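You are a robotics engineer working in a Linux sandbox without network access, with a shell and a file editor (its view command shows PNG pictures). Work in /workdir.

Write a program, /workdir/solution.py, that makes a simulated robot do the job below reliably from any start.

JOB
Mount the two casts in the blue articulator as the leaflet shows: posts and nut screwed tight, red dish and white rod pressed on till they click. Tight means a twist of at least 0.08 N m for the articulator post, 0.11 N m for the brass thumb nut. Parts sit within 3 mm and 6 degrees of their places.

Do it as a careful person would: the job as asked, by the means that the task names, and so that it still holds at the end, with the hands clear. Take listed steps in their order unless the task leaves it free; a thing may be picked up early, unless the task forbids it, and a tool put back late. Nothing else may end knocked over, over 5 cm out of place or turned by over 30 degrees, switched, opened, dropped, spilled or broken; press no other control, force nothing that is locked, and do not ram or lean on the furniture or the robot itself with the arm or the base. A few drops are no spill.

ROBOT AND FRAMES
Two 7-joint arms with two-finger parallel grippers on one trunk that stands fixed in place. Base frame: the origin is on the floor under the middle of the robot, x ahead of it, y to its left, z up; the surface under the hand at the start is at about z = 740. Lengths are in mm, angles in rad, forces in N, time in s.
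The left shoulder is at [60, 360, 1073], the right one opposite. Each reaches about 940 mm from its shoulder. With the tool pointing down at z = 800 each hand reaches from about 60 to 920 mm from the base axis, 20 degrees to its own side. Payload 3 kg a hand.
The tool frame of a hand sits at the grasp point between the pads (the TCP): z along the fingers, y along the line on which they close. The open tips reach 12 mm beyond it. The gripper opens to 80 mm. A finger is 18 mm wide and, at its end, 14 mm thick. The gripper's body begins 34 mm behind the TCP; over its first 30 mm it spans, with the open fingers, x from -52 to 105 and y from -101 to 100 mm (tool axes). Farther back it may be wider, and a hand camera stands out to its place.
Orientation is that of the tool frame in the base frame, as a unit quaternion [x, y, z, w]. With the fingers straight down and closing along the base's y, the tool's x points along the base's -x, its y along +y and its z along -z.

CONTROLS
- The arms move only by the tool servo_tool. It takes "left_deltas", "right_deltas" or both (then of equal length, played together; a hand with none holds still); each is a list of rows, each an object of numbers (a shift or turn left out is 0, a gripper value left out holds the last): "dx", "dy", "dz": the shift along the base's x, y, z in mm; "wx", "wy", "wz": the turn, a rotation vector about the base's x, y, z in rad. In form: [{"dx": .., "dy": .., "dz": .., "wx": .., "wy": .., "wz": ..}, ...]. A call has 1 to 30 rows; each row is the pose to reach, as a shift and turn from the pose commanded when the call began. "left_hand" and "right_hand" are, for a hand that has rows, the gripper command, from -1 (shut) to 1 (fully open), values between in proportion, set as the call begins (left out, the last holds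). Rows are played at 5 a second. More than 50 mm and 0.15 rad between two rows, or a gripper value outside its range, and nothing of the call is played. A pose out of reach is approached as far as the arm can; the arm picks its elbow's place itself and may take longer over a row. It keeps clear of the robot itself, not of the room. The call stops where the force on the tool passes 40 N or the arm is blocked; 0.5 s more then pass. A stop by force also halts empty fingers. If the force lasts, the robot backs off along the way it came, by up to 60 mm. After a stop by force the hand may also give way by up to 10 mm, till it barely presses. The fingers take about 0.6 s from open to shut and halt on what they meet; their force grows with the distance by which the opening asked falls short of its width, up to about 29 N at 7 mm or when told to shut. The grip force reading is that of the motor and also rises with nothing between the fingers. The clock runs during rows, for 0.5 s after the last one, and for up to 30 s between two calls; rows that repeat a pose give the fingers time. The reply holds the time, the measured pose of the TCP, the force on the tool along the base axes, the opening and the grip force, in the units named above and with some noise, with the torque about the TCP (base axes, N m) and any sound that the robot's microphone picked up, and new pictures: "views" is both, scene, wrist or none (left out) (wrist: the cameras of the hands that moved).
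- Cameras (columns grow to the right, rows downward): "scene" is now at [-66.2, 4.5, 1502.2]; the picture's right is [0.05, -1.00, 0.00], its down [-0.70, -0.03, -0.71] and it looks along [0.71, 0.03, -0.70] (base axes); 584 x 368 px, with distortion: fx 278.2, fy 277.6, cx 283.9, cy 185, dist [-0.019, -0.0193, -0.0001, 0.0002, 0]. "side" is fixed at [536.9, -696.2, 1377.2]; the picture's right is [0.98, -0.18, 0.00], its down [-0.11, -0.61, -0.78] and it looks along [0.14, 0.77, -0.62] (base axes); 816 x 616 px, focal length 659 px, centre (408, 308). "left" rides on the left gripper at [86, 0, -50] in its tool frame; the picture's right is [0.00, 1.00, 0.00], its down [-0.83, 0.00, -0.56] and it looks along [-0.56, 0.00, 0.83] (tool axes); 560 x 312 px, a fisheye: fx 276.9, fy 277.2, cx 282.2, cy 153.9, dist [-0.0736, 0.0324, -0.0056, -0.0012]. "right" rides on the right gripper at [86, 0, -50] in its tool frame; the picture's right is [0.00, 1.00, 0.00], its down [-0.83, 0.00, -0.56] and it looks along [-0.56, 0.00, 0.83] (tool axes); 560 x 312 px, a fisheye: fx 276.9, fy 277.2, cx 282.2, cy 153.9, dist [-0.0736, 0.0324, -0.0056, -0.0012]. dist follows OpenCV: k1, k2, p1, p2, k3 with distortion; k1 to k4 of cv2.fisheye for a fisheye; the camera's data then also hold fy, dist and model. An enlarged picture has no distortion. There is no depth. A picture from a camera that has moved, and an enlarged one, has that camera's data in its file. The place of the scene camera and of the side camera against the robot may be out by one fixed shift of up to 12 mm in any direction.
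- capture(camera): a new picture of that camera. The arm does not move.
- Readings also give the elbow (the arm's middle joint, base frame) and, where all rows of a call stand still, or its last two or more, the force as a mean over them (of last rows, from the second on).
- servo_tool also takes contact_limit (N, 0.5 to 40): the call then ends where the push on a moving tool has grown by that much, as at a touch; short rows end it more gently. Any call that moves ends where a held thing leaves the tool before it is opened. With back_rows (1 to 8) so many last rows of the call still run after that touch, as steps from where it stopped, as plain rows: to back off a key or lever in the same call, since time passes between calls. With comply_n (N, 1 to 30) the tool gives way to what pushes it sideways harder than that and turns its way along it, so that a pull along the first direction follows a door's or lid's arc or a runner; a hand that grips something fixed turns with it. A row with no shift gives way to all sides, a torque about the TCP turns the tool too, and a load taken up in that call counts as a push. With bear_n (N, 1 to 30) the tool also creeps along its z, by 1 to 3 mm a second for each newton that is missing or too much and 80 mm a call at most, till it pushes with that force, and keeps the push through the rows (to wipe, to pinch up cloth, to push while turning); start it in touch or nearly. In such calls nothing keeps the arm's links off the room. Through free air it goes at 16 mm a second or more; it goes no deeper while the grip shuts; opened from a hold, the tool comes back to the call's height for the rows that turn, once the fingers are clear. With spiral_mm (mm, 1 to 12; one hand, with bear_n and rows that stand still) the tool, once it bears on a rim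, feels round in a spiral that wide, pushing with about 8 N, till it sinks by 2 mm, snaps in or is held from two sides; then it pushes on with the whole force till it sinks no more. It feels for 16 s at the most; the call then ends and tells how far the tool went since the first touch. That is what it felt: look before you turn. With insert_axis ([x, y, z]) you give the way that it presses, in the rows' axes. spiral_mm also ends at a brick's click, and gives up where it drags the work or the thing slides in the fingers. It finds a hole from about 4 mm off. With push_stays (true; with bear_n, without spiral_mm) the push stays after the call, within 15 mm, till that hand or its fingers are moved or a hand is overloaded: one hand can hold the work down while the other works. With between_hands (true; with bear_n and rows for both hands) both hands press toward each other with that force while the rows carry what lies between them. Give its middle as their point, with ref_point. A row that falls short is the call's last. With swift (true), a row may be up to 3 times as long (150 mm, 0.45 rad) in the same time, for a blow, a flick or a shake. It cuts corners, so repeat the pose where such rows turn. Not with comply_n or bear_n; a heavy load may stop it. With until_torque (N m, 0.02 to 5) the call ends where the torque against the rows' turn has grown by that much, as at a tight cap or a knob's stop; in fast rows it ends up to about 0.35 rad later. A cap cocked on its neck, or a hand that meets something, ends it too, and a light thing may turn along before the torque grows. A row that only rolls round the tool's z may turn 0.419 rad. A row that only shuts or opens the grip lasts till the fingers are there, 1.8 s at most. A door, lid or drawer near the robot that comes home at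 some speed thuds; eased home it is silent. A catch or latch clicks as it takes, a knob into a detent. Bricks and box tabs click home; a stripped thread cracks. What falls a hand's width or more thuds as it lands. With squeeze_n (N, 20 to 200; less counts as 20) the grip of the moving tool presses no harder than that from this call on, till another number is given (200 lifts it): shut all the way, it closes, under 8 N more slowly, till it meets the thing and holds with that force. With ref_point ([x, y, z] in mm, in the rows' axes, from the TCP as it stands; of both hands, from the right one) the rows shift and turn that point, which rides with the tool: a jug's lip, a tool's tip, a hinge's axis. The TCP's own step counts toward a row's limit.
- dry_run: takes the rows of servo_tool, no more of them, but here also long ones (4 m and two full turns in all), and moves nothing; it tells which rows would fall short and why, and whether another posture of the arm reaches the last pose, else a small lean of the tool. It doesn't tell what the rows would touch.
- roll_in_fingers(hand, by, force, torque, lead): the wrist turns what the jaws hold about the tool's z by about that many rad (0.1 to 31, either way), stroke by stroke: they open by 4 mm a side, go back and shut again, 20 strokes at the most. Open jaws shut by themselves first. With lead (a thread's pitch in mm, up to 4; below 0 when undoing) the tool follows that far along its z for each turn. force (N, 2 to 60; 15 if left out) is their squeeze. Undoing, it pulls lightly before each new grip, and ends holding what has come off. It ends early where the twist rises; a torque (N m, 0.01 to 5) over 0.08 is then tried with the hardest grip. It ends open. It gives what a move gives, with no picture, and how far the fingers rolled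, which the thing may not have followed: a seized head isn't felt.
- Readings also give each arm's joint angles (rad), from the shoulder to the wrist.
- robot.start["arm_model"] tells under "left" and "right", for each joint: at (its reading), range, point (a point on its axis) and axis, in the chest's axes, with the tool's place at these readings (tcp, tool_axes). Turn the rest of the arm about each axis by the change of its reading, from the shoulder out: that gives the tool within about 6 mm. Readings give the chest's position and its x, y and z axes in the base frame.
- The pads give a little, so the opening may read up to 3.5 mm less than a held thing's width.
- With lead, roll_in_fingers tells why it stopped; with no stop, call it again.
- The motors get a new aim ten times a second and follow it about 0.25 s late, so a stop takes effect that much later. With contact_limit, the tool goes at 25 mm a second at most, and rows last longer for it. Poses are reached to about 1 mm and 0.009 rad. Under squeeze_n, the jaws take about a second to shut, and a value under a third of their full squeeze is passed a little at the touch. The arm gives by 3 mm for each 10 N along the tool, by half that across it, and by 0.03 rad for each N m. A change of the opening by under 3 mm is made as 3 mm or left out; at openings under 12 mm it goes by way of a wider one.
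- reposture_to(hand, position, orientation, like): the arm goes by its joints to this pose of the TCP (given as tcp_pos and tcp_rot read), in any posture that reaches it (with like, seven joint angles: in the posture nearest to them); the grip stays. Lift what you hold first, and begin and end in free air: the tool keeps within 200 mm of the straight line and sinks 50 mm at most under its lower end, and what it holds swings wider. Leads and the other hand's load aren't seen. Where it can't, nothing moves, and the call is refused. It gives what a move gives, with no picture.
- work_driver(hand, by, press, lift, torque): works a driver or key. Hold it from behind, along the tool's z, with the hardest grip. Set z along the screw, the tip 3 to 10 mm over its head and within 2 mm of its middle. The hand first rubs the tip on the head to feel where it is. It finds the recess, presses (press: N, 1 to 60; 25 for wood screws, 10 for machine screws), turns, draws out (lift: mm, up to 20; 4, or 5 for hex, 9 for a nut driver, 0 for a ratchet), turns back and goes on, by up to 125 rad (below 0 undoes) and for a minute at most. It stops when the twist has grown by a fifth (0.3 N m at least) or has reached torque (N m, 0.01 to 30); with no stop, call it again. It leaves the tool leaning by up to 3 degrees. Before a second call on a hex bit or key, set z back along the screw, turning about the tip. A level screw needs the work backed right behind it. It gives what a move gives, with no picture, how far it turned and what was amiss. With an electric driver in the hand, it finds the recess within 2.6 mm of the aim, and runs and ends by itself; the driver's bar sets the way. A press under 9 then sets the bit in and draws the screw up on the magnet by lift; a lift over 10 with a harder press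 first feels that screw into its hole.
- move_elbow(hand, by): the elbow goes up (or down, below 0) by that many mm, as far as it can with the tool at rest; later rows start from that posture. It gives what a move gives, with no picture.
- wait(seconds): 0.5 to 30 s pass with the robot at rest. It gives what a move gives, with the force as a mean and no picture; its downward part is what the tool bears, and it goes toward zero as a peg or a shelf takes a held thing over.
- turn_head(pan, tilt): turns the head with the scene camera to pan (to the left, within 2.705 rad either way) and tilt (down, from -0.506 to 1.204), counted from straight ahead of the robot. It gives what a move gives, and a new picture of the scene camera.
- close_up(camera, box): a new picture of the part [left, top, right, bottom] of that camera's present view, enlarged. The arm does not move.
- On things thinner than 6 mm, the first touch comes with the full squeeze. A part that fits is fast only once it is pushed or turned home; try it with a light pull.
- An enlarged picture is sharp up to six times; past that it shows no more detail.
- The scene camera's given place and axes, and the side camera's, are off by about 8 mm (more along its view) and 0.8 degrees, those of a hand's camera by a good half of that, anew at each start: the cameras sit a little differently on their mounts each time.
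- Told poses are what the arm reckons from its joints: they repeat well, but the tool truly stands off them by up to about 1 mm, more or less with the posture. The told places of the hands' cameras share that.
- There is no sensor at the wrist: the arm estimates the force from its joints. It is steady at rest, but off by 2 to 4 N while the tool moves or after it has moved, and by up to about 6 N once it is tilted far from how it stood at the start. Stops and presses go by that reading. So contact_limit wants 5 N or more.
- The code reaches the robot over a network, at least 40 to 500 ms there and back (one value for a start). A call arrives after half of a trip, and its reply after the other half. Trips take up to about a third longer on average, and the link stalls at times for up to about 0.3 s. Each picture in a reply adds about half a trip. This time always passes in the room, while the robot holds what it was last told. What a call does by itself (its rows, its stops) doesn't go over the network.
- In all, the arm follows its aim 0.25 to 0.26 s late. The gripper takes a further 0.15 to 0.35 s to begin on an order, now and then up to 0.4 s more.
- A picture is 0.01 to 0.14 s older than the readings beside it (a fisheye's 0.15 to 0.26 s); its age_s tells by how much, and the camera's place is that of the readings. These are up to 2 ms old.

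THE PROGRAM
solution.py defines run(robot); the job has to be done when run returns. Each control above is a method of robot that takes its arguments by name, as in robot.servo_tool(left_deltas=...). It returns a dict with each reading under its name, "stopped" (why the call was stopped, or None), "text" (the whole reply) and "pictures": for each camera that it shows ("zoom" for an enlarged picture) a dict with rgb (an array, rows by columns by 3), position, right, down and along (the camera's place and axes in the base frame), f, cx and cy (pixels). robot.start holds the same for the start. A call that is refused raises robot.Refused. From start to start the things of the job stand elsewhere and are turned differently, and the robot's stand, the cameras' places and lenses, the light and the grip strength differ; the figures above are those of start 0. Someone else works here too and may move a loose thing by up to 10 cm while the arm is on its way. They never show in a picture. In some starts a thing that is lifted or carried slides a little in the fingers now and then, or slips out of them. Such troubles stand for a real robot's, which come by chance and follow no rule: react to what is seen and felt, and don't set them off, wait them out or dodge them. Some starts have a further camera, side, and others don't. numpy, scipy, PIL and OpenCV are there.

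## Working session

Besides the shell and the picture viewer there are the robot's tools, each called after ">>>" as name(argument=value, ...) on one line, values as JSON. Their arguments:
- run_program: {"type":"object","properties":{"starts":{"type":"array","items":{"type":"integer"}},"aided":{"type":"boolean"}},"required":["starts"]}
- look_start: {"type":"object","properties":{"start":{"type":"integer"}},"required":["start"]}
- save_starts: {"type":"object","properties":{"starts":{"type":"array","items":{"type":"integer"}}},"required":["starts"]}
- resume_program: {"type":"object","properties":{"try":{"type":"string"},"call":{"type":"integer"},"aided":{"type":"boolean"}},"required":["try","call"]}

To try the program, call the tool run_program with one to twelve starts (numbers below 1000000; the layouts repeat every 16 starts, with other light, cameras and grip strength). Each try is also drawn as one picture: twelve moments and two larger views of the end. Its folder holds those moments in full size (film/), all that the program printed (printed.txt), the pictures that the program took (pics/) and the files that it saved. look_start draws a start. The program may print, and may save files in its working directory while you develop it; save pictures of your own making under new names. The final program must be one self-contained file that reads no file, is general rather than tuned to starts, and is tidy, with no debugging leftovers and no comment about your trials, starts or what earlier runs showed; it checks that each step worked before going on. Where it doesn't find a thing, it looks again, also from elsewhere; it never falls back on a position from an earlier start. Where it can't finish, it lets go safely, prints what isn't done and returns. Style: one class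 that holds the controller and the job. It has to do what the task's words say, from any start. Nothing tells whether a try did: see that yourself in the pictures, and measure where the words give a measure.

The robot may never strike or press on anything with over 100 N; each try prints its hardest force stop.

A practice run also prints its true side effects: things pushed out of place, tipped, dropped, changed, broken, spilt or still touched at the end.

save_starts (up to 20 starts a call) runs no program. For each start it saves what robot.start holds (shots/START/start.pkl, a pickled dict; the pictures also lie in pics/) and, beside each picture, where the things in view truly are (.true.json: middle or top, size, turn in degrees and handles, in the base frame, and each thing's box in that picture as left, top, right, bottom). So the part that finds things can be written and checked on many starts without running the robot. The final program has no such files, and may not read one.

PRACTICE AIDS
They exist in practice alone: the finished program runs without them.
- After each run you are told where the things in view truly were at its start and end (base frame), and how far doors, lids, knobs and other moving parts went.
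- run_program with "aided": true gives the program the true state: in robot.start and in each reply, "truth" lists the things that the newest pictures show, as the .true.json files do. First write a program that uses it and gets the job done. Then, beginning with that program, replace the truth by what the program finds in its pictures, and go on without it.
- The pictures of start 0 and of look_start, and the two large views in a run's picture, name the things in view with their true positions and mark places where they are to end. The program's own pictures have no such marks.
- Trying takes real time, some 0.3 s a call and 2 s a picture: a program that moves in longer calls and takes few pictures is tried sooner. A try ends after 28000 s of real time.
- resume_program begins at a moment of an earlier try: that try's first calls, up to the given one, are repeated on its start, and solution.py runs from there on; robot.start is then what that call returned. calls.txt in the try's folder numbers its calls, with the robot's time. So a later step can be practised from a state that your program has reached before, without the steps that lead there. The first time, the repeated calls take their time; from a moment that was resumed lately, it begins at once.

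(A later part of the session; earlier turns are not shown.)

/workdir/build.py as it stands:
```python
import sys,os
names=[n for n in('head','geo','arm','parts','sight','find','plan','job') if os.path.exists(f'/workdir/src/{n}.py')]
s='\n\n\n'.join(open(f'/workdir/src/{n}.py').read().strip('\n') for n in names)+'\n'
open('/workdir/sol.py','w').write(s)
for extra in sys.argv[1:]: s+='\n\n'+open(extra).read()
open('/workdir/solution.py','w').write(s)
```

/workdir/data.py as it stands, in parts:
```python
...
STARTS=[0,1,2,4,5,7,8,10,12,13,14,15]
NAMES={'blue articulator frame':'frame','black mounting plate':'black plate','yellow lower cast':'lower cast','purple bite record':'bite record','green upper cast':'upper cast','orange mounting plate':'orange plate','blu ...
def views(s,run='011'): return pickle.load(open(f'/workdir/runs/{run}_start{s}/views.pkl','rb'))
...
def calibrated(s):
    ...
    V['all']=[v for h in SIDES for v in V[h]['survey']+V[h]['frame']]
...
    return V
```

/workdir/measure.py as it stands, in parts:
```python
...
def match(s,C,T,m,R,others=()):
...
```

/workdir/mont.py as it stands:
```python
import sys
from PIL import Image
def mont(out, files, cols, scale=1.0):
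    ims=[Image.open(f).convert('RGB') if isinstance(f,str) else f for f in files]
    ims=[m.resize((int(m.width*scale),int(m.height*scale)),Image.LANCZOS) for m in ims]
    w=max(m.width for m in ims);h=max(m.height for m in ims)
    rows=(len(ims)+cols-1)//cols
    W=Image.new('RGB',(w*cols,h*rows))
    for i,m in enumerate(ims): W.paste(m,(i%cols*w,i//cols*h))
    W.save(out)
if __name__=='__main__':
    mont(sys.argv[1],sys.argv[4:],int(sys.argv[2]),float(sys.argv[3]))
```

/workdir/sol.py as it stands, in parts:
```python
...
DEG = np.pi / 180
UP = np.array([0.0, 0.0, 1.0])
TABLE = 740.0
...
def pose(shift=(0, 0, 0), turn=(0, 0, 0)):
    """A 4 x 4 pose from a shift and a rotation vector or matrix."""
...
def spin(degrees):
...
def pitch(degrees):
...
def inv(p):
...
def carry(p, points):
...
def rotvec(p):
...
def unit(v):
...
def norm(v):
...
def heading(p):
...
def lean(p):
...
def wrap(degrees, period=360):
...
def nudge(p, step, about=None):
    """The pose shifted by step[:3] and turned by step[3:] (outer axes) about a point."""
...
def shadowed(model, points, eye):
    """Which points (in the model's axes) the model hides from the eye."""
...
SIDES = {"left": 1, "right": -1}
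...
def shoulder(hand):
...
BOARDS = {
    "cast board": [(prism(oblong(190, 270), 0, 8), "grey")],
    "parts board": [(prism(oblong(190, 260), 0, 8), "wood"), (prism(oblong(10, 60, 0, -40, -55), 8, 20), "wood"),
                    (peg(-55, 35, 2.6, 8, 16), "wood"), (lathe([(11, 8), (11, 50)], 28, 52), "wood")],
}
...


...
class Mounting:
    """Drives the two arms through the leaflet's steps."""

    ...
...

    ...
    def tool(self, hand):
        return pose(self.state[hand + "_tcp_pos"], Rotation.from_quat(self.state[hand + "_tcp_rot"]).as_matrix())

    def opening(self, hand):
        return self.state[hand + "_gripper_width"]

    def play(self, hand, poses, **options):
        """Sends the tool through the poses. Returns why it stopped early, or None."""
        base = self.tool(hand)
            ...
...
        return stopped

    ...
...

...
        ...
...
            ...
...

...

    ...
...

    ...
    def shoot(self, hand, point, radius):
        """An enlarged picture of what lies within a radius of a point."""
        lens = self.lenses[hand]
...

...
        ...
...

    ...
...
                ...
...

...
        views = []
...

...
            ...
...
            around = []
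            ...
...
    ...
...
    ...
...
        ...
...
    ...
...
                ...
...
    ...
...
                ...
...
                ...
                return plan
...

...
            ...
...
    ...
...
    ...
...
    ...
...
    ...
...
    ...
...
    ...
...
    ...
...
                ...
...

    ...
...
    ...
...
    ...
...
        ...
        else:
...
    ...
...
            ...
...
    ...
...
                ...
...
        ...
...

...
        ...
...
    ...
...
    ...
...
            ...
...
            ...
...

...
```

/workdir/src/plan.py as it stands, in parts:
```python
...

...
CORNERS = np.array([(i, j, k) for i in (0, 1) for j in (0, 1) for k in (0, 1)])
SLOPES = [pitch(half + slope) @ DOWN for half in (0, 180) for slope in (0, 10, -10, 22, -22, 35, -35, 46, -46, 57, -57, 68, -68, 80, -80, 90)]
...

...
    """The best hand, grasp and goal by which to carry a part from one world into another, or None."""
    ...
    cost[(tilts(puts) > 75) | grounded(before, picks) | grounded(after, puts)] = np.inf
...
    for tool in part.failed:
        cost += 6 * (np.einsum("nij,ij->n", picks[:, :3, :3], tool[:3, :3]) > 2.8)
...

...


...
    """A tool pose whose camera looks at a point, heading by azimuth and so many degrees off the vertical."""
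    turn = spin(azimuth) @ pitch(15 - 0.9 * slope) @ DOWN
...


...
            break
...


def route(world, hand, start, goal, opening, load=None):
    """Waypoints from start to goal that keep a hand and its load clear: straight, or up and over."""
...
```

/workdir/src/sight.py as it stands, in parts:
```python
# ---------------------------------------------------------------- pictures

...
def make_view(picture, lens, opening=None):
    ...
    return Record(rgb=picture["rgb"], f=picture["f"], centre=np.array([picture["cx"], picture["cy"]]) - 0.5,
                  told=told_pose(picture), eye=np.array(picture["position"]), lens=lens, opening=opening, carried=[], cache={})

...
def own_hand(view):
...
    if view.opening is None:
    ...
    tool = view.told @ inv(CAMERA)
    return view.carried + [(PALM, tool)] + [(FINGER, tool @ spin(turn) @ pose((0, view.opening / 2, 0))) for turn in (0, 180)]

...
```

```bash
cd /workdir
cat > src/job.py <<'E'
# ---------------------------------------------------------------- the controller and the job

ROW_KEYS = ("dx", "dy", "dz", "wx", "wy", "wz")
SURVEY_ORDER = ("bow", "orange plate", "bite record", "dish", "lower cast", "upper cast", "black plate", "nut",
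                "post", "post", "guide pin", "rod", "cast board")
SEEN = 0.24
ATTEMPTS = 6


class Setback(Exception):
    """Something went otherwise than planned, and the step has to be begun anew."""


def thing(kind, where):
    return Record(kind=kind, pose=where, step=None, failed=[], lost=False)


def raised(tool, height):
    return pose((0, 0, height)) @ tool


class Mounting:
    """Drives the two arms through the leaflet's steps."""

    def __init__(self, robot):
        self.robot = robot
        self.state = dict(robot.start)
        self.fisheyes = {hand: robot.capture(camera=hand)["pictures"][hand] for hand in SIDES}
        self.lenses = {name: Record(mount=np.eye(4), gain=np.ones(3)) for name in (*SIDES, "scene")}
        self.active = None
        self.load = None
        self.things = []
        self.mounted = {}
        self.fast = set()
        self.clutter = np.zeros((0, 3))
        self.area = self.wood = None
        self.assembly_views = {hand: [] for hand in SIDES}

    # ------------------------------------------------------------ what is known

    @property
    def frame(self):
        return self.mounted["frame"]

    def others(self, *left_out):
        left_out += (self.load.part,) if self.load else ()
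        return [one for one in self.things if not one.lost and not any(one is other for other in left_out)]

    def world(self, *left_out):
        return surroundings(self.others(*left_out), self.clutter)

    def scenery(self, *left_out):
        return [(MODELS[one.kind], one.pose) for one in self.others(*left_out)]

    def loose(self, kind=None):
        return [one for one in self.things if not one.step and one.kind in GRIPS and kind in (None, one.kind)]

    def seat(self, one):
        """Where a step's part belongs, going by the part that it goes on."""
        base = self.mounted[one.base].pose
        nominal = seats(self.frame.pose)[one.base]
        return pose((*base[:2, 3], nominal[2, 3])) @ spin(heading(base)) @ one.place

    # ------------------------------------------------------------ moving

    def note(self, reply):
        self.state.update(reply)
        return reply

    def tool(self, hand):
        return pose(self.state[hand + "_tcp_pos"], Rotation.from_quat(self.state[hand + "_tcp_rot"]).as_matrix())

    def opening(self, hand):
        return self.state[hand + "_gripper_width"]

    def play(self, hand, poses, **options):
        """Sends the tool through the poses. Returns why it stopped early, or None."""
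        base = self.tool(hand)
        for first in range(0, len(poses), 30):
            chunk = poses[first:first + 30]
            rows = [dict(zip(ROW_KEYS, map(float, np.r_[p[:3, 3] - base[:3, 3], rotvec(p @ inv(base))]))) for p in chunk]
            stopped = self.note(self.robot.servo_tool(**{hand + "_deltas": rows}, **options))["stopped"]
            if stopped:
                break
            base = chunk[-1]
        if self.load and self.opening(hand) < self.load.width - 6:
            self.load.part.lost = True
            self.load.part.pose = self.tool(hand) @ self.load.held
            kind, self.load = self.load.kind, None
            raise Setback(f"the {kind} slipped out of the fingers")
        return stopped

    def glide(self, hand, *goals, pace=35, **options):
        poses = [self.tool(hand)]
        for goal in goals:
            poses += stations(hand, poses[-1], goal, pace) + [goal]
        return self.play(hand, poses[1:], **options)

    def miss(self, hand, goal):
        """How far the tool is off a pose, counting a degree as a millimetre."""
        tool = self.tool(hand)
        return max(norm(tool[:3, 3] - goal[:3, 3]), norm(rotvec(tool @ inv(goal))) / DEG)

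    def travel(self, hand, goal, opening=None):
        """Moves through free air, by a way that keeps clear of all known things."""
        if self.active not in (hand, None):
            self.park(self.active)
        self.active = hand
        joints = self.state[hand + "_joint angles"]
        if max(abs(joints[0]), abs(joints[2])) > 1.8:
            self.untangle(hand)
        options = {} if opening is None else {hand + "_hand": float(opening / 40 - 1)}
        stops = route(self.world(), hand, self.tool(hand), goal, max(self.opening(hand), opening or 0), self.load)
        stopped = self.glide(hand, *stops, pace=25 if self.load else 38, **options)
        if not stopped and self.miss(hand, goal) > 2:
            stopped = self.glide(hand, goal)
        if stopped or self.miss(hand, goal) > 4:
            self.untangle(hand)
            raise Setback(f"the {hand} arm didn't get there ({stopped or 'out of reach'})")

    def untangle(self, hand):
        """Rises, and takes an easy posture there."""
        tool = self.tool(hand)
        self.glide(hand, raised(tool, max(TABLE + 300 - tool[2, 3], 0)))
        self.reposture(hand, within_reach(hand, pose((max(tool[0, 3], 620), tool[1, 3], TABLE + 330)) @ DOWN))

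    def reposture(self, hand, tool):
        turn = Rotation.from_matrix(tool[:3, :3]).as_quat()
        self.note(self.robot.reposture_to(hand=hand, position=tool[:3, 3].tolist(), orientation=turn.tolist(), like=EASY_JOINTS))

    def park(self, hand):
        self.travel(hand, parking(hand))
        self.active = None

    def creep(self, hand, goal, limit=7.0):
        """Moves straight and ever more slowly to a pose, and stops at a touch. Returns how far it stayed short."""
        start = self.tool(hand)
        length = norm(goal[:3, 3] - start[:3, 3])
        left = [0.0, 0.0]
        while left[0] < length:
            left.insert(0, left[0] + np.clip(0.25 * left[0], 1.3, 5))
        turn = rotvec(start @ inv(goal))
        way = [nudge(goal, np.r_[start[:3, 3] - goal[:3, 3], turn] * rest / max(length, 1e-3)) for rest in left[1:]]
        self.play(hand, way, contact_limit=limit)
        return float((goal[:3, 3] - self.tool(hand)[:3, 3]) @ unit(goal[:3, 3] - start[:3, 3]))

    def set_fingers(self, hand, width):
        self.play(hand, [self.tool(hand)], **{hand + "_hand": float(np.clip(width / 40 - 1, -1, 1))})

    # ------------------------------------------------------------ looking

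    def shoot(self, hand, point, radius):
        """An enlarged picture of what lies within a radius of a point."""
        lens = self.lenses[hand]
        local = carry(inv(self.tool(hand) @ CAMERA @ lens.mount), point)
        half = np.clip(radius * norm(local) / local[2] ** 2, 0.17, 0.75)
        box = fisheye_box(self.fisheyes[hand], local[:2] / local[2], half)
        view = make_view(self.robot.close_up(camera=hand, box=box)["pictures"]["zoom"], lens, self.opening(hand))
        view.carried = [(MODELS[self.load.kind], self.tool(hand) @ self.load.held)] if self.load else []
        return view

    def look(self, hand, part, radius, earlier=(), toward=None, slope=30):
        """Takes a picture of a part from a free place that sees it well, and otherwise than the earlier views."""
        here = self.tool(hand) if self.active == hand else parking(hand)
        tool = plan_look(hand, part, radius, earlier, [here, here if toward is None else toward], slope,
                         self.world(), self.scenery(part), self.load)
        if tool is None:
            raise Setback(f"found no place to look at the {part.kind} from")
        self.travel(hand, tool)
        return self.shoot(hand, carry(part.pose, MODELS[part.kind].middle), radius)

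    def nearer_hand(self, part):
        return min(SIDES, key=lambda hand: norm(part.pose[:3, 3] - shoulder(hand)) - 60 * (hand == self.active))

    def find_frame(self):
        """The frame's rough place, from the head's camera."""
        area = np.array([(300, -700), (1200, 700)])
        for pan, tilt in ((0, 0.78), (0.5, 0.78), (-0.5, 0.78), (0, 1.0)):
            height, width = self.note(self.robot.turn_head(pan=pan, tilt=tilt))["pictures"]["scene"]["rgb"].shape[:2]
            box = [int(v) for v in (0.25 * width, 0.25 * height, 0.75 * width, 0.75 * height)]
            view = make_view(self.robot.close_up(camera="scene", box=box)["pictures"]["zoom"], self.lenses["scene"])
            found = find("frame", [view], area, [])
            if found and found.score > 0.15:
                return found.pose
        raise Setback("the blue frame isn't in sight")

    def sweep(self, hand, middle):
        """Pictures from above of one side of the table."""
        views = []
        for aside in (420, 290, 160, 30):
            point = np.array([middle[0] - 50, middle[1] + aside * SIDES[hand], TABLE])
            self.travel(hand, within_reach(hand, vantage(point, 340, 0, 10)))
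            views.append(self.shoot(hand, point, 225))
        return views

    def survey(self):
        """Finds the frame, calibrates the hand cameras on it, and finds the other things."""
        for hand in SIDES:
            self.reposture(hand, parking(hand))
        where = self.find_frame()
        views = []
        for hand in SIDES:
            fingers = []
            for width in (30, 80):
                self.set_fingers(hand, width)
                fingers.append(self.shoot(hand, self.tool(hand)[:3, 3], width / 2 + 18))
            self.lenses[hand].gain = white_balance(fingers[-1])
            above = self.sweep(hand, where[:3, 3])
            found = find("frame", above, square(where[:3, 3], 150), [])
            if not found or found.score < 0.1:
                raise Setback("the blue frame isn't where it seemed to be")
            around = []
            for azimuth, slope in ((25, 35), (-35, 50), (-70, 20), (-130, 25)):
                point = found.pose[:3, 3] + 15 * UP
                self.travel(hand, within_reach(hand, vantage(point, 300, azimuth * SIDES[hand], slope)))
                around.append(self.shoot(hand, point, 135))
            where, score = calibrate(self.lenses[hand], found.pose, around + above[2:], fingers)
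            if score < 0.35:
                raise Setback(f"the {hand} camera couldn't be calibrated")
            views += above + around[:2]
        self.take_stock(where, views)

    def take_stock(self, frame, views):
        self.things = [thing("frame", pose((*frame[:2, 3], TABLE)) @ spin(heading(frame)))]
        self.things[0].step, self.mounted["frame"] = "frame", self.things[0]
        self.area = np.array([frame[:2, 3] - (300, 600), frame[:2, 3] + (260, 600)])
        for kind in SURVEY_ORDER:
            found = find_any_way(kind, views, self.area + [(20, 80), (-60, -80)], self.scenery())
            if kind in BOARDS and (not found or found.score < 0.1):
                continue
            self.things.append(thing(kind, found.pose if found else frame))
            self.things[-1].lost = kind not in BOARDS and (not found or found.score < SEEN)
        pin = self.loose("guide pin")[0]
        if not pin.lost and lean(pin.pose) < 10:
            starts = [pose((*pin.pose[:2, 3], TABLE + 8)) @ spin(yaw) @ inv(pose(PIN_HOLDER)) for yaw in range(0, 360, 6)]
            self.things.append(thing("parts board", best_fit("parts board", starts, views, self.scenery()).pose))
        self.wood, covered = bare_table(views, self.area)
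        self.clutter = clutter_points(covered & ~footprints(self.others(), self.area, covered.shape, 12), self.area)
        self.wood |= footprints([self.frame], self.area, covered.shape, 10)
        world = self.world()
        for part in self.loose():
            part.pose = settled(part.kind, part.pose, world)

    def measure(self, part, views, leeway=None):
        """Fits a loose part anew to views of its place. Says whether it is there, also in the last of them."""
        scenery, model = self.scenery(part), MODELS[part.kind]
        fits = [judged(part.kind, part.pose, views, scenery, (6, 4, 2.5, 1.5), leeway_of(5, 4, 8, 10)),
                find(part.kind, views, square(carry(part.pose, model.middle), model.radius + 20), scenery)]
        best = max(filter(None, fits), key=lambda one: one.score)
        last = judged(part.kind, best.pose, views[-1:], scenery, (1.5,), leeway_of(1, 1, 1, 1))
        if best.score < SEEN or last.score < 0.55 * best.score:
            return False
        part.pose = settled(part.kind, best.pose, self.world(part))
        return True

    def search(self, part):
        """Looks for a part that isn't where it was: first around that place, then all over the table."""
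        part.lost = True
        middle = carry(part.pose, MODELS[part.kind].middle)
        around = thing("dish", pose((*middle[:2], TABLE + 10)))
        hand, views = self.nearer_hand(around), []
        for _ in range(3):
            views.append(self.look(hand, around, 190, views, slope=15))
        found = find_any_way(part.kind, views, square(middle, 210), self.scenery())
        if not found or found.score < SEEN:
            for hand in SIDES:
                views += self.sweep(hand, self.area.mean(0))
            found = find_any_way(part.kind, views, self.area, self.scenery())
        if not found or found.score < SEEN - 0.04:
            raise Setback(f"the {part.kind} isn't in sight")
        part.pose, part.lost = settled(part.kind, found.pose, self.world()), False

    def follow_frame(self, views):
        """Fits the frame anew and takes all that is on it along. Returns how far it moved, or None if it isn't there."""
        scenery = self.scenery(self.frame)
        found = judged("frame", self.frame.pose, views, scenery, (8, 4, 2, 1.5), leeway_of(8, 0.7, 0.1, 5))
        if found.score < SEEN - 0.04:
            return None
        moved = pose(found.pose[:3, 3]) @ spin(heading(found.pose)) @ inv(self.frame.pose)
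        for part in self.mounted.values():
            part.pose = moved @ part.pose
        return max(norm(carry(moved, corner) - corner) for corner in carry(self.frame.pose, [(-70, 0, 0), (70, 0, 0)]))

    def view_assembly(self, hand, views=(), part=None):
        """Two fresh views of the frame and what is on it; the frame is fitted to them."""
        views, part = list(views), part or self.frame
        while len(views) < 2:
            views.append(self.look(hand, part, 110, views, slope=45))
        if self.follow_frame(views) is None:
            before = self.frame.pose
            self.search(self.frame)
            moved, self.frame.pose = self.frame.pose @ inv(before), before
            for one in self.mounted.values():
                one.pose = moved @ one.pose
            raise Setback("the frame has moved")
        self.assembly_views[hand] = views
        return views

    # ------------------------------------------------------------ handling

    def reach_for(self, planner):
        """Plans a carry, looks at the part from close by, and plans again. Ends over the part."""
        plan = planner()
        if not plan:
            raise Setback("found no way to take it")
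        part, hand, model = plan.part, plan.hand, MODELS[plan.part.kind]
        views = []
        for _ in range(3):
            over = part.pose @ plan.grasp @ pose((0, plan.aside, -STAND_OFF))
            if not views:
                views.append(self.look(hand, part, model.radius + 35, [Record(eye=(over @ CAMERA)[:3, 3])], over))
            self.travel(hand, over, plan.opening)
            views.append(self.shoot(hand, carry(part.pose, model.middle), model.radius + 20))
            if not self.measure(part, views):
                part.lost = True
                raise Setback(f"the {part.kind} isn't where it was")
            plan = planner(part, hand, self.tool(hand))
            if not plan:
                raise Setback("found no way to take it")
            if self.miss(hand, part.pose @ plan.grasp @ pose((0, plan.aside, -STAND_OFF))) < 9:
                return plan
        raise Setback(f"couldn't make out how the {part.kind} lies")

    def take(self, plan):
        """From over a part: goes down, pinches it and checks the grip."""
        hand, part = plan.hand, plan.part
        tool = part.pose @ plan.grasp @ pose((0, plan.aside, 0))
        self.glide(hand, tool @ pose((0, 0, -STAND_OFF)), **{hand + "_hand": float(plan.opening / 40 - 1)})
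        short = self.creep(hand, tool)
        if short < 3.5:
            if short > 0.8:
                self.glide(hand, self.tool(hand) @ pose((0, 0, -1)))
            self.set_fingers(hand, 0)
        if short >= 3.5 or not -4.5 < self.opening(hand) - plan.width < 3.5:
            part.failed.append(tool)
            self.set_fingers(hand, plan.opening)
            self.glide(hand, tool @ pose((0, 0, -STAND_OFF)), pace=10)
            raise Setback(f"the fingers didn't get hold of the {part.kind}")
        held = inv(self.tool(hand)) @ pose(tool[:3, 1] * plan.aside) @ part.pose
        self.load = Record(part=part, kind=part.kind, held=held, width=self.opening(hand), hand=hand)

    def lift(self, hand):
        height = 55 if self.load.kind == "guide pin" else 25
        self.glide(hand, raised(self.tool(hand), height), pace=6)

    def weigh_up(self, view):
        """Fits the held part to a view; it may have slid or turned between the pads."""
        load, tool = self.load, self.tool(self.load.hand)
        view.carried = []
        pivot = tool @ pose((0, 0, 2.5))
        where, score = fit(MODELS[load.kind], tool @ load.held, [view], (), (6, 4, 2.5, 1.5, 1),
                           np.array([1.5, 0.7, 2, 1.5 * DEG, 5 * DEG, 1.5 * DEG]), pivot)
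        if score > 0.15:
            load.held = inv(tool) @ where
        view.carried = [(MODELS[load.kind], tool @ load.held)]

    def let_go(self):
        """Opens the fingers a little and backs off along them."""
        load, hand = self.load, self.load.hand
        load.part.pose, self.load = self.tool(hand) @ load.held, None
        self.set_fingers(hand, min(load.width + 10, 80))
        self.glide(hand, self.tool(hand) @ pose((0, 0, -STAND_OFF)), pace=9)

    def set_down(self, rest):
        """Puts the held part down on the table or a board."""
        hand = self.load.hand
        self.travel(hand, raised(rest @ inv(self.load.held), 25))
        self.weigh_up(self.shoot(hand, carry(self.tool(hand) @ self.load.held, MODELS[self.load.kind].middle),
                                 MODELS[self.load.kind].radius + 15))
        self.glide(hand, raised(rest @ inv(self.load.held), 12), pace=8)
        self.creep(hand, raised(rest @ inv(self.load.held), -2.5), 5.5)
        self.let_go()

    def spots_for(self, part, world, *ghosts):
        room = flat_room(self.wood, self.area, self.others() + list(ghosts))
        return free_spots(room, self.area, world, norm(MODELS[part.kind].high[:2] - MODELS[part.kind].low[:2]) / 2 + 10)

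    def relay(self, part, one):
        """Moves a part to a free spot from which it can be taken well to its seat."""
        later = self.rehearsal(one, part)
        after = surroundings(self.others(part) + [ghost for ghost in later if ghost.step], self.clutter)
        first = plan_relay(part, seats(self.frame.pose)[one.name], self.world(), after, surroundings(later, self.clutter),
                           self.spots_for(part, after, *later))
        if not first:
            return False
        rests = alike(part.kind, first.goal)
        plan = self.reach_for(lambda _=None, hand=first.hand, near=None: first if near is None else plan_carry(
            part, rests, self.world(), self.world(part), (hand,), near=near))
        self.take(plan)
        self.lift(plan.hand)
        self.set_down(plan.goal)
        return True

    def rehearsal(self, one, part):
        """The other things as they will stand when it is a step's turn."""
        places, things = seats(self.frame.pose), self.others(part)
        for earlier in STEPS[:STEPS.index(one)]:
            if earlier.name not in self.mounted:
                taken = next((other for other in things if other.kind == earlier.kind and not other.step), None)
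                ghost = thing(earlier.kind, places[earlier.name])
                ghost.step = earlier.name
                things = [other for other in things if other is not taken] + [ghost]
        return things

    # ------------------------------------------------------------ the steps

    def draw_frame_near(self):
        """Slides the frame toward the robot by its front peg, till the screws are within reach from above."""
        room = ndimage.binary_erosion(self.wood, iterations=6) & ~footprints(self.others(self.frame), self.area, self.wood.shape, 5)
        def free(points):
            cells = np.rint((points[:, :2] - self.area[0]) / GRID).astype(int)
            return room[tuple(np.clip(cells[:, ::-1], 0, np.array(room.shape) - 1).T)]
        distance = plan_pull(self.frame.pose, self.world(self.frame), free)
        if distance < 15:
            return
        def planner(_=None, hand=None, near=None):
            return plan_carry(self.frame, [self.frame.pose @ pose((-distance, 0, 0))], self.world(), self.world(self.frame),
                              (hand,) if hand else tuple(SIDES), near=near)
        plan = self.reach_for(planner)
        self.take(plan)
        self.glide(plan.hand, pose(plan.goal[:3, 3] - self.frame.pose[:3, 3]) @ self.tool(plan.hand), pace=5)
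        self.let_go()
        self.view_assembly(plan.hand)

    def plan_step(self, one, part=None, hand=None, near=None):
        plans = [plan_carry(each, alike(one.kind, self.seat(one)), self.world(), self.world(each),
                            (hand,) if hand else tuple(SIDES), near=near) for each in ([part] if part else self.loose(one.kind))]
        return min(filter(None, plans), key=lambda plan: plan.cost, default=None)

    def aim(self, one, plan):
        """Hovers over the seat, and measures both it and the held part. Returns the tool pose that seats it."""
        hand, model = plan.hand, MODELS[one.kind]
        turn = heading(inv(self.seat(one)) @ plan.goal)
        for _ in range(3):
            goal = self.seat(one) @ spin(turn) @ inv(self.load.held)
            self.travel(hand, raised(goal, one.depth + HOVER))
            bottom, top = self.seat(one)[:3, 3] + one.depth * UP, self.tool(hand)[:3, 3]
            view = self.shoot(hand, (bottom + top) / 2, max(model.radius, norm(top - bottom) / 2, 50) + 25)
            self.weigh_up(view)
            moved = self.follow_frame([view])
            if moved is None or moved > 3:
                self.view_assembly(hand)
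                continue
            views = self.assembly_views[hand] + [view]
            self.follow_frame(views)
            if one.base != "frame":
                self.refit(self.mounted[one.base], views)
            better = self.seat(one) @ spin(turn) @ inv(self.load.held)
            if norm(better[:3, 3] - goal[:3, 3]) < 6 and norm(rotvec(better @ inv(goal))) < 4 * DEG:
                return better
        raise Setback(f"couldn't line the {one.name} up with its place")

    def refit(self, part, views):
        found = judged(part.kind, part.pose, views, self.scenery(part), (2.5, 1.5, 1), leeway_of(1.5, 0.7, 0.5, 2))
        if found.score > 0.15:
            part.pose = found.pose

    def insert(self, one, hand, goal):
        """Lowers the held part into its seat, feeling for it if it stops on the rim."""
        hover = raised(goal, one.depth + HOVER / 2)
        for _ in range(2):
            if self.miss(hand, hover) > 0.4:
                self.glide(hand, hover, pace=8)
        self.assembly_views = {side: [] for side in SIDES}
        fastened = one.twist or one.click
        enough = one.depth - 3.5 if fastened else 2.0
        if one.depth > 30 and self.creep(hand, raised(goal, one.depth - 8)) < 2:
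            self.creep(hand, raised(goal, -2))
        elif one.depth <= 30:
            self.creep(hand, raised(goal, -2))
        for _ in range(2):
            if self.tool(hand)[2, 3] - goal[2, 3] > enough:
                self.play(hand, [self.tool(hand)] * 3, bear_n=9, spiral_mm=4, insert_axis=[0, 0, -1])
                self.creep(hand, raised(self.tool(hand), goal[2, 3] - self.tool(hand)[2, 3] - 2), 5.5)
        return self.tool(hand)[2, 3] - goal[2, 3] <= enough

    def push(self, hand, depth):
        """Presses straight down till it clicks or holds firm. Says whether it clicked."""
        start = self.tool(hand)
        self.play(hand, [raised(start, -z) for z in np.linspace(0, depth + 9, 21)[1:]], contact_limit=29)
        clicked = "snap" in self.state["text"] or "click" in self.state["text"]
        self.glide(hand, raised(self.tool(hand), 3), pace=2)
        return clicked

    def place(self, one):
        """Takes a step's part and puts it on its seat."""
        for part in self.loose(one.kind):
            if part.lost:
                self.search(part)
        plan = self.plan_step(one)
        if not plan and any(self.relay(part, one) for part in self.loose(one.kind)):
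            plan = self.plan_step(one)
        if plan and len(self.assembly_views[plan.hand]) < 2:
            self.view_assembly(plan.hand)
        plan = self.reach_for(lambda part=None, hand=None, near=None: plan if near is None else self.plan_step(one, part, hand, near))
        self.take(plan)
        self.lift(plan.hand)
        for _ in range(3):
            goal = self.aim(one, plan)
            if self.insert(one, plan.hand, goal) or one.depth < 6:
                break
            self.glide(plan.hand, raised(goal, one.depth + HOVER), pace=6)
            self.view_assembly(plan.hand)
        else:
            raise Setback(f"the {one.name} didn't go on")
        if one.click and self.push(plan.hand, self.tool(plan.hand)[2, 3] - goal[2, 3]):
            self.fast.add(one.name)
        self.let_go()
        plan.part.step, self.mounted[one.name] = one.name, plan.part
        self.check(one, plan.hand, [self.shoot(plan.hand, carry(plan.part.pose, MODELS[one.kind].middle), 110)])

    def check(self, one, hand, views=()):
        """Looks whether a step's part sits in its place. Returns how high over it."""
        part = self.mounted[one.name]
        views = self.view_assembly(hand, views, part)
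        found = judged(part.kind, part.pose, views, self.scenery(part), (5, 3, 2, 1.5), leeway_of(4, 3, 4, 6))
        off = inv(self.seat(one)) @ found.pose
        middle = MODELS[one.kind].middle * UP
        loosely = one.depth - 2.5 if (one.twist or one.click) and one.name not in self.fast else 2.5
        part.pose = found.pose
        if (found.score < 0.15 or norm((carry(off, middle) - middle)[:2]) > 2.6 or off[2, 3] > loosely or lean(off) > 5
                or PERIOD[one.kind] and abs(wrap(heading(off), PERIOD[one.kind])) > 5):
            part.step, part.lost = None, found.score < SEEN
            del self.mounted[one.name]
            self.fast.discard(one.name)
            raise Setback(f"the {one.name} doesn't sit in its place")
        turn = round(heading(off) / 180) * 180 if PERIOD[one.kind] else heading(off)
        part.pose = part.pose @ spin(-turn)
        return off[2, 3]

    def screw(self, one):
        """Turns a step's part down from straight above till it is tight."""
        part = self.mounted[one.name]
        hand = plan_screwing(one.kind, self.seat(one), self.world(part))[1]
        if len(self.assembly_views[hand]) < 2:
            self.check(one, hand)
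        height, width = SCREW_GRIP[one.kind]
        tool = upright_tool(hand, self.seat(one)[:3, 3] + (height + np.clip(part.pose[2, 3] - self.seat(one)[2, 3], 0, 6)) * UP)
        self.travel(hand, raised(tool, STAND_OFF), width + 12)
        self.assembly_views = {side: [] for side in SIDES}
        tight = 0
        if self.creep(hand, tool) < 3:
            for _ in range(6):
                reply = self.note(self.robot.roll_in_fingers(hand=hand, by=25, force=20, torque=one.twist, lead=1))
                tight += "rose to the torque" in reply["text"]
                if tight == 2 or reply["stopped"] and "rose to the torque" not in reply["text"]:
                    break
        self.set_fingers(hand, width + 12)
        self.glide(hand, raised(self.tool(hand), STAND_OFF), pace=9)
        if tight == 2:
            self.fast.add(one.name)
        self.check(one, hand)
        if tight < 2:
            raise Setback(f"the {one.name} isn't tight")

    def press(self, one):
        """Presses a step's part home with the tips of the shut fingers."""
        part = self.mounted[one.name]
        top = part.pose[:3, 3] + (MODELS[one.kind].high[2] + 12) * UP
        world = nearby(self.world(part), top, 200)
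        _, hand, roll = min((float(strain(hand, upright_tool(hand, top, roll))) + hazard(world, hand, upright_tool(hand, top, roll), 0),
                             hand, roll) for hand in SIDES for roll in range(-120, 121, 30))
        tool = upright_tool(hand, top, roll)
        self.travel(hand, raised(tool, 20), 0)
        self.assembly_views = {side: [] for side in SIDES}
        self.creep(hand, raised(tool, -5))
        clicked = self.push(hand, max(part.pose[2, 3] - self.seat(one)[2, 3], 0))
        self.glide(hand, raised(tool, STAND_OFF), pace=9)
        if self.check(one, hand) > 1.2 and not clicked:
            raise Setback(f"the {one.name} hasn't clicked")
        self.fast.add(one.name)

    def carry_out(self, one):
        if one.name not in self.mounted:
            self.place(one)
        if one.twist and one.name not in self.fast:
            self.screw(one)
        if one.click and one.name not in self.fast:
            self.press(one)

    def free_hand(self):
        """Puts down whatever is still held."""
        if self.load:
            part, hand = self.load.part, self.load.hand
            world = self.world()
            level_part = self.tool(hand) @ self.load.held
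            for spot in self.spots_for(part, world):
                rest = pose(spot - (*level_part[:2, 3], carry(level_part, MODELS[part.kind].coarse)[:, 2].min())) @ level_part
                tool = rest @ inv(self.load.held)
                if np.isfinite(strain(hand, tool) + hazard(world, hand, tool, self.load.width + 10)):
                    return self.set_down(rest)
            self.set_down(part.pose)

    def persist(self, name, action):
        """Does something, and begins it anew after a setback. Says whether it came to its end."""
        for _ in range(ATTEMPTS):
            try:
                self.free_hand()
                action()
                return True
            except (Setback, self.robot.Refused) as trouble:
                print(f"{name}: {trouble}")
        return False

    def run(self):
        ready = self.persist("survey", self.survey) and self.persist("frame", self.draw_frame_near)
        undone = list(STEPS)
        while ready and undone and self.persist(undone[0].name, lambda: self.carry_out(undone[0])):
            undone.pop(0)
        if self.active:
            self.persist("hands", lambda: self.park(self.active))
        print("Not done: " + ", ".join(one.name for one in undone) if undone else "The casts are mounted.")


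def run(robot):
    Mounting(robot).run()
E
python - <<'E'
s=open('/workdir/src/plan.py').read()
s=s.replace("CORNERS = ","STAND_OFF, HOVER = 45.0, 10.0\nCORNERS = ",1)
s=s.replace("def plan_carry(part, goals, before, after, hands=tuple(SIDES), limit=40.0):","def plan_carry(part, goals, before, after, hands=tuple(SIDES), limit=40.0, near=None):")
s=s.replace('''    for tool in part.failed:''','''    if near is not None:
        cost += 3 * (np.einsum("nij,ij->n", picks[:, :3, :3], near[:3, :3]) < 2.985)
    for tool in part.failed:''')
s=s.replace('''def route(''','''def parking(hand):
    return pose((620, 520 * SIDES[hand], TABLE + 270)) @ DOWN


def vantage(point, distance, azimuth, slope):
    """A tool pose whose camera looks at a point, heading by azimuth and so many degrees off the vertical."""
    turn = spin(azimuth) @ pitch(15 - 0.9 * slope) @ DOWN
    eye = point + distance * (spin(azimuth) @ pitch(-slope))[:3, 2]
    return pose(eye - carry(turn, CAMERA[:3, 3])) @ turn


def plan_look(hand, part, radius, earlier, neighbours, slope, world, scenery, load):
    """A free tool pose near its neighbours from which a part is seen well, and otherwise than in the earlier views."""
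    model = MODELS[part.kind]
    point = carry(part.pose, model.middle)
    cases = [(max(1.5 * radius, 180) + farther, azimuth, off) for farther in (0, 50, 110, 180)
             for azimuth in range(0, 360, 20) for off in (8, 22, 36, 50)]
    tools = np.array([vantage(point, *case) for case in cases])
    eyes = (tools @ CAMERA)[:, :3, 3]
    cost = strain(hand, tools) + np.array([distance / 60 + abs(off - slope) / 20 for distance, _, off in cases])
    for tool in neighbours:
        cost += np.linalg.norm(tools[:, :3, 3] - tool[:3, 3], axis=1) / 500
        cost += np.sqrt(np.maximum(3 - np.einsum("nij,ij->n", tools[:, :3, :3], tool[:3, :3]), 0)) / 2
    for view in earlier:
        apart = np.arccos(np.clip(unit(eyes - point) @ unit(view.eye - point), -1, 1)) / DEG
        cost += np.maximum(50 - apart, 0) / 5
    samples = carry(part.pose, model.coarse[::len(model.coarse) // 60 + 1])
    scenery = [(m, inv(p)) for m, p in scenery if norm(carry(p, m.middle) - point) < m.radius + 150 and p[2, 3] + m.high[2] > point[2]]
    world, best = nearby(world, point, 520), (np.inf, None)
    for n in np.argsort(cost):
        if cost[n] >= best[0]:
            break
        hidden = np.zeros(len(samples), bool)
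        for other, into in scenery + ([(MODELS[load.kind], inv(tools[n] @ load.held))] if load else []):
            hidden |= shadowed(other, carry(into, samples), carry(into, eyes[n]))
        if cost[n] + 8 * hidden.mean() < best[0] and clearance(world, hand, tools[n], 80, load) > 22:
            best = (cost[n] + 8 * hidden.mean(), tools[n])
    return best[1]


def route(''')
open('/workdir/src/plan.py','w').write(s)
s=open('/workdir/src/sight.py').read()
s=s.replace("told=told_pose(picture), lens=lens, opening=opening, cache={})","told=told_pose(picture), eye=np.array(picture[\"position\"]), lens=lens, opening=opening, carried=[], cache={})")
s=s.replace('''"""The (model, pose) pairs of the hand that carries the camera."""''','''"""The (model, pose) pairs of the hand that carries the camera, and of what it holds."""''')
s=s.replace("    return [(PALM, tool)] + [(FINGER,","    return view.carried + [(PALM, tool)] + [(FINGER,")
open('/workdir/src/sight.py','w').write(s)
s=open('/workdir/data.py').read()
s=s.replace("    return V\n","    for v in V['all']+[V['scene']]: v.carried=[]\n    return V\n")
open('/workdir/data.py','w').write(s)
E
cat > dev.py <<'E'
# dev tracing
import time as _t, pickle as _p, traceback as _tb, re as _re, builtins as _b, sys as _sys
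_L=open('log.txt','w'); _M=[None]; _V=[]
def _log(*a):
    m=_M[0]; _b.print('%6.0f'%(m.state['time'] if m else 0),*a,file=_L,flush=True)
def print(*a): _log('PRINT',*a)
def _f(p):
    return '(%.1f %.1f %.1f|y%.1f l%.1f)'%(*p[:3,3],heading(p),lean(p))
def _tl(p): return '(%.1f %.1f %.1f|y%.0f t%.1f)'%(*p[:3,3],heading(p@DOWN),tilts(p))
class _Robot:
    def __init__(s,r): s._r=r; s.start=r.start; s.Refused=r.Refused; s.n=0
    def __getattr__(s,k):
        f=getattr(s._r,k)
        def g(**a):
            r=f(**a); s.n+=1
            x=[l for l in r['text'].split('\n') if l and not _re.match(r'(time|left_|right_|chest|head |stops so far|picture|zoom|scene|left|right|side)',l)]
            if (r['stopped'] or x) and k not in('close_up','capture','turn_head'):
                h=a.get('hand') or ('left' if 'left_deltas' in a else 'right')
                _log('   #%d'%s.n,k[:5],{q:v for q,v in a.items() if 'deltas' not in q and q!='hand'},np.round(r[h+'_tcp_pos'],1),'F',np.round(r[h+'_ft_force']),'w',r[h+'_gripper_width'],'|',' / '.join(x)[:260])
            return r
        return g
_j0=judged; _fit0=fit
def judged(kind,start,views,*a,**k):
    r=_j0(kind,start,views,*a,**k); c=_sys._getframe(1).f_code.co_name
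    if c not in('<genexpr>','best_fit'):
        d=inv(start)@r.pose; _log('     fit',c,kind,len(views),'%.2f/%.2f'%(r.edges,r.score),_f(r.pose),'d',d[:3,3].round(1))
        for v in views: v.drawn=getattr(v,'drawn',{}); v.drawn[kind]=r.pose
    return r
def fit(model,start,views,*a,**k):
    r=_fit0(model,start,views,*a,**k)
    if _sys._getframe(1).f_code.co_name=='weigh_up':
        T=_M[0].tool(_M[0].load.hand); d=inv(T)@r[0]@inv(start)@T; _log('     held %.2f'%r[1],d[:3,3].round(1),(rotvec(d)/DEG).round(1)); views[0].drawn={_M[0].load.kind:r[0]}
    return r
def _wrap(name):
    f=getattr(Mounting,name)
    def g(s,*a,**k):
        arg=' '.join(getattr(x,'name',None) or getattr(x,'kind',None) or (x if isinstance(x,str) else '') for x in a)
        if name=='take': p=a[0]; arg=f'{p.part.kind} {p.hand} cost{p.cost:.1f} {_tl(p.part.pose@p.grasp)} -> {_tl(p.goal@p.grasp)} open{p.opening:.0f} aside{p.aside}'
        if name not in('shoot','creep','check'): _log('#%d'%s.robot.n,name,arg)
        r=f(s,*a,**k)
        if name=='shoot': r.n=s.robot.n; _V.append(r)
        if name=='take': _log('     width',s.load.width)
        if name=='creep': _log('     creep short %.1f'%r,_tl(s.tool(a[0])))
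        if name=='insert': _log('     insert',r,(s.tool(a[1])[:3,3]-a[2][:3,3]).round(1))
        if name=='check': _log('     CHECK',a[0].name,_f(inv(s.seat(a[0]))@s.mounted[a[0].name].pose),'nominal',_f(inv(seats(s.frame.pose)[a[0].name])@s.mounted[a[0].name].pose))
        if name=='take_stock': _log(*[f'{t.kind}{"LOST"*t.lost}{_f(t.pose)}' for t in s.things])
        return r
    setattr(Mounting,name,g)
for _n in 'survey take_stock search take set_down relay draw_frame_near insert place check screw press shoot creep untangle'.split(): _wrap(_n)
def run(robot):
    m=_M[0]=Mounting(_Robot(robot)); t=_t.time()
    try: m.run()
    except Exception: _log(_tb.format_exc()); _b.print('CRASH',_tb.format_exc()[-400:])
    _log('real %.0f s, cpu %.0f s'%(_t.time()-t,_t.process_time()))
    for v in _V: v.cache={}; v.carried=[]
    _p.dump(dict(views=_V,things=m.things),open('views.pkl','wb'))
    _b.print(''.join(l for l in open('log.txt') if 'PRINT' in l)[-700:])
E
python build.py dev.py && python -c "import solution" && rm -f log.txt
```

```text
(no output)
```

>>> run_program(starts=[11])

```text
start 11: the program ran to its end; ended at 66 s after 47 calls; force stops 0; side effects: none; picture: runs/013_start11/film.png
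truly, at the start (base frame, mm): blue articulator frame middle [750.0, 130.0, 755.0], turned -90.0 degrees; black mounting plate middle [675.0, 270.0, 754.0], turned -92.0 degrees; yellow lower cast middle [678.0, 357.0, 769.0], turned -92.0 degrees; purple bite record middle [663.0, 453.0, 753.0], turned 99.0 degrees; green upper cast middle [782.0, 446.0, 769.0], turned -92.0 degrees; orange mounting plate middle [776.0, 350.0, 765.0], turned -92.0 degrees; blue articulator bow middle [700.0, -160.0, 765.0], turned -90.0 degrees; guide pin middle [728.0, -53.0, 819.0], turned -90.0 degrees; articulator post middle [700.0, -5.0, 800.0], turned -90.0 degrees; articulator post middle [762.0, -5.0, 800.0], turned -90.0 degrees; red guide dish middle [773.0, 266.0, 754.0], turned -92.0 degrees; brass thumb nut middle [650.0, 4.0, 755.0], turned 103.0 degrees; white rest rod middle [645.0, -70.0, 770.0], turned -90.0 degrees; address label middle [659.0, -330.0, 815.0], turned -90.0 degrees; wooden parts board middle [700.0, -105.0, 765.0], turned -90.0 degrees; label feeder middle [691.0, -330.0, 777.0], turned -90.0 degrees
truly, at the end (base frame, mm): blue articulator frame middle [750.0, 130.0, 755.0], turned -90.0 degrees; black mounting plate middle [675.0, 270.0, 754.0], turned -92.0 degrees; yellow lower cast middle [678.0, 357.0, 769.0], turned -92.0 degrees; purple bite record middle [663.0, 453.0, 753.0], turned 99.0 degrees; green upper cast middle [782.0, 446.0, 769.0], turned -92.0 degrees; orange mounting plate middle [776.0, 350.0, 765.0], turned -92.0 degrees; blue articulator bow middle [700.0, -160.0, 765.0], turned -90.0 degrees; guide pin middle [728.0, -53.0, 819.0], turned -90.0 degrees; articulator post middle [700.0, -5.0, 800.0], turned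 -90.0 degrees; articulator post middle [762.0, -5.0, 800.0], turned -90.0 degrees; red guide dish middle [773.0, 266.0, 754.0], turned -92.0 degrees; brass thumb nut middle [650.0, 4.0, 755.0], turned 103.0 degrees; white rest rod middle [645.0, -70.0, 770.0], turned -90.0 degrees; folded teal t-shirt middle [694.0, 632.0, 792.0], turned -90.0 degrees; folded teal t-shirt middle [695.0, 633.0, 771.0], turned -89.0 degrees; wooden parts board middle [700.0, -105.0, 765.0], turned -90.0 degrees
CRASH ne 1852, in g
    r=f(s,*a,**k)
  File "solution.py", line 1415, in survey
    self.take_stock(where, views)
    ~~~~~~~~~~~~~~~^^^^^^^^^^^^^^
  File "solution.py", line 1858, in g
    if name=='take_stock': _log(*[f'{t.kind}{"LOST"*t.lost}{_f(t.pose)}' for t in s.things])
                                             ~~~~~~^~~~~~~
TypeError: can't multiply sequence by non-int of type 'numpy.bool'
```

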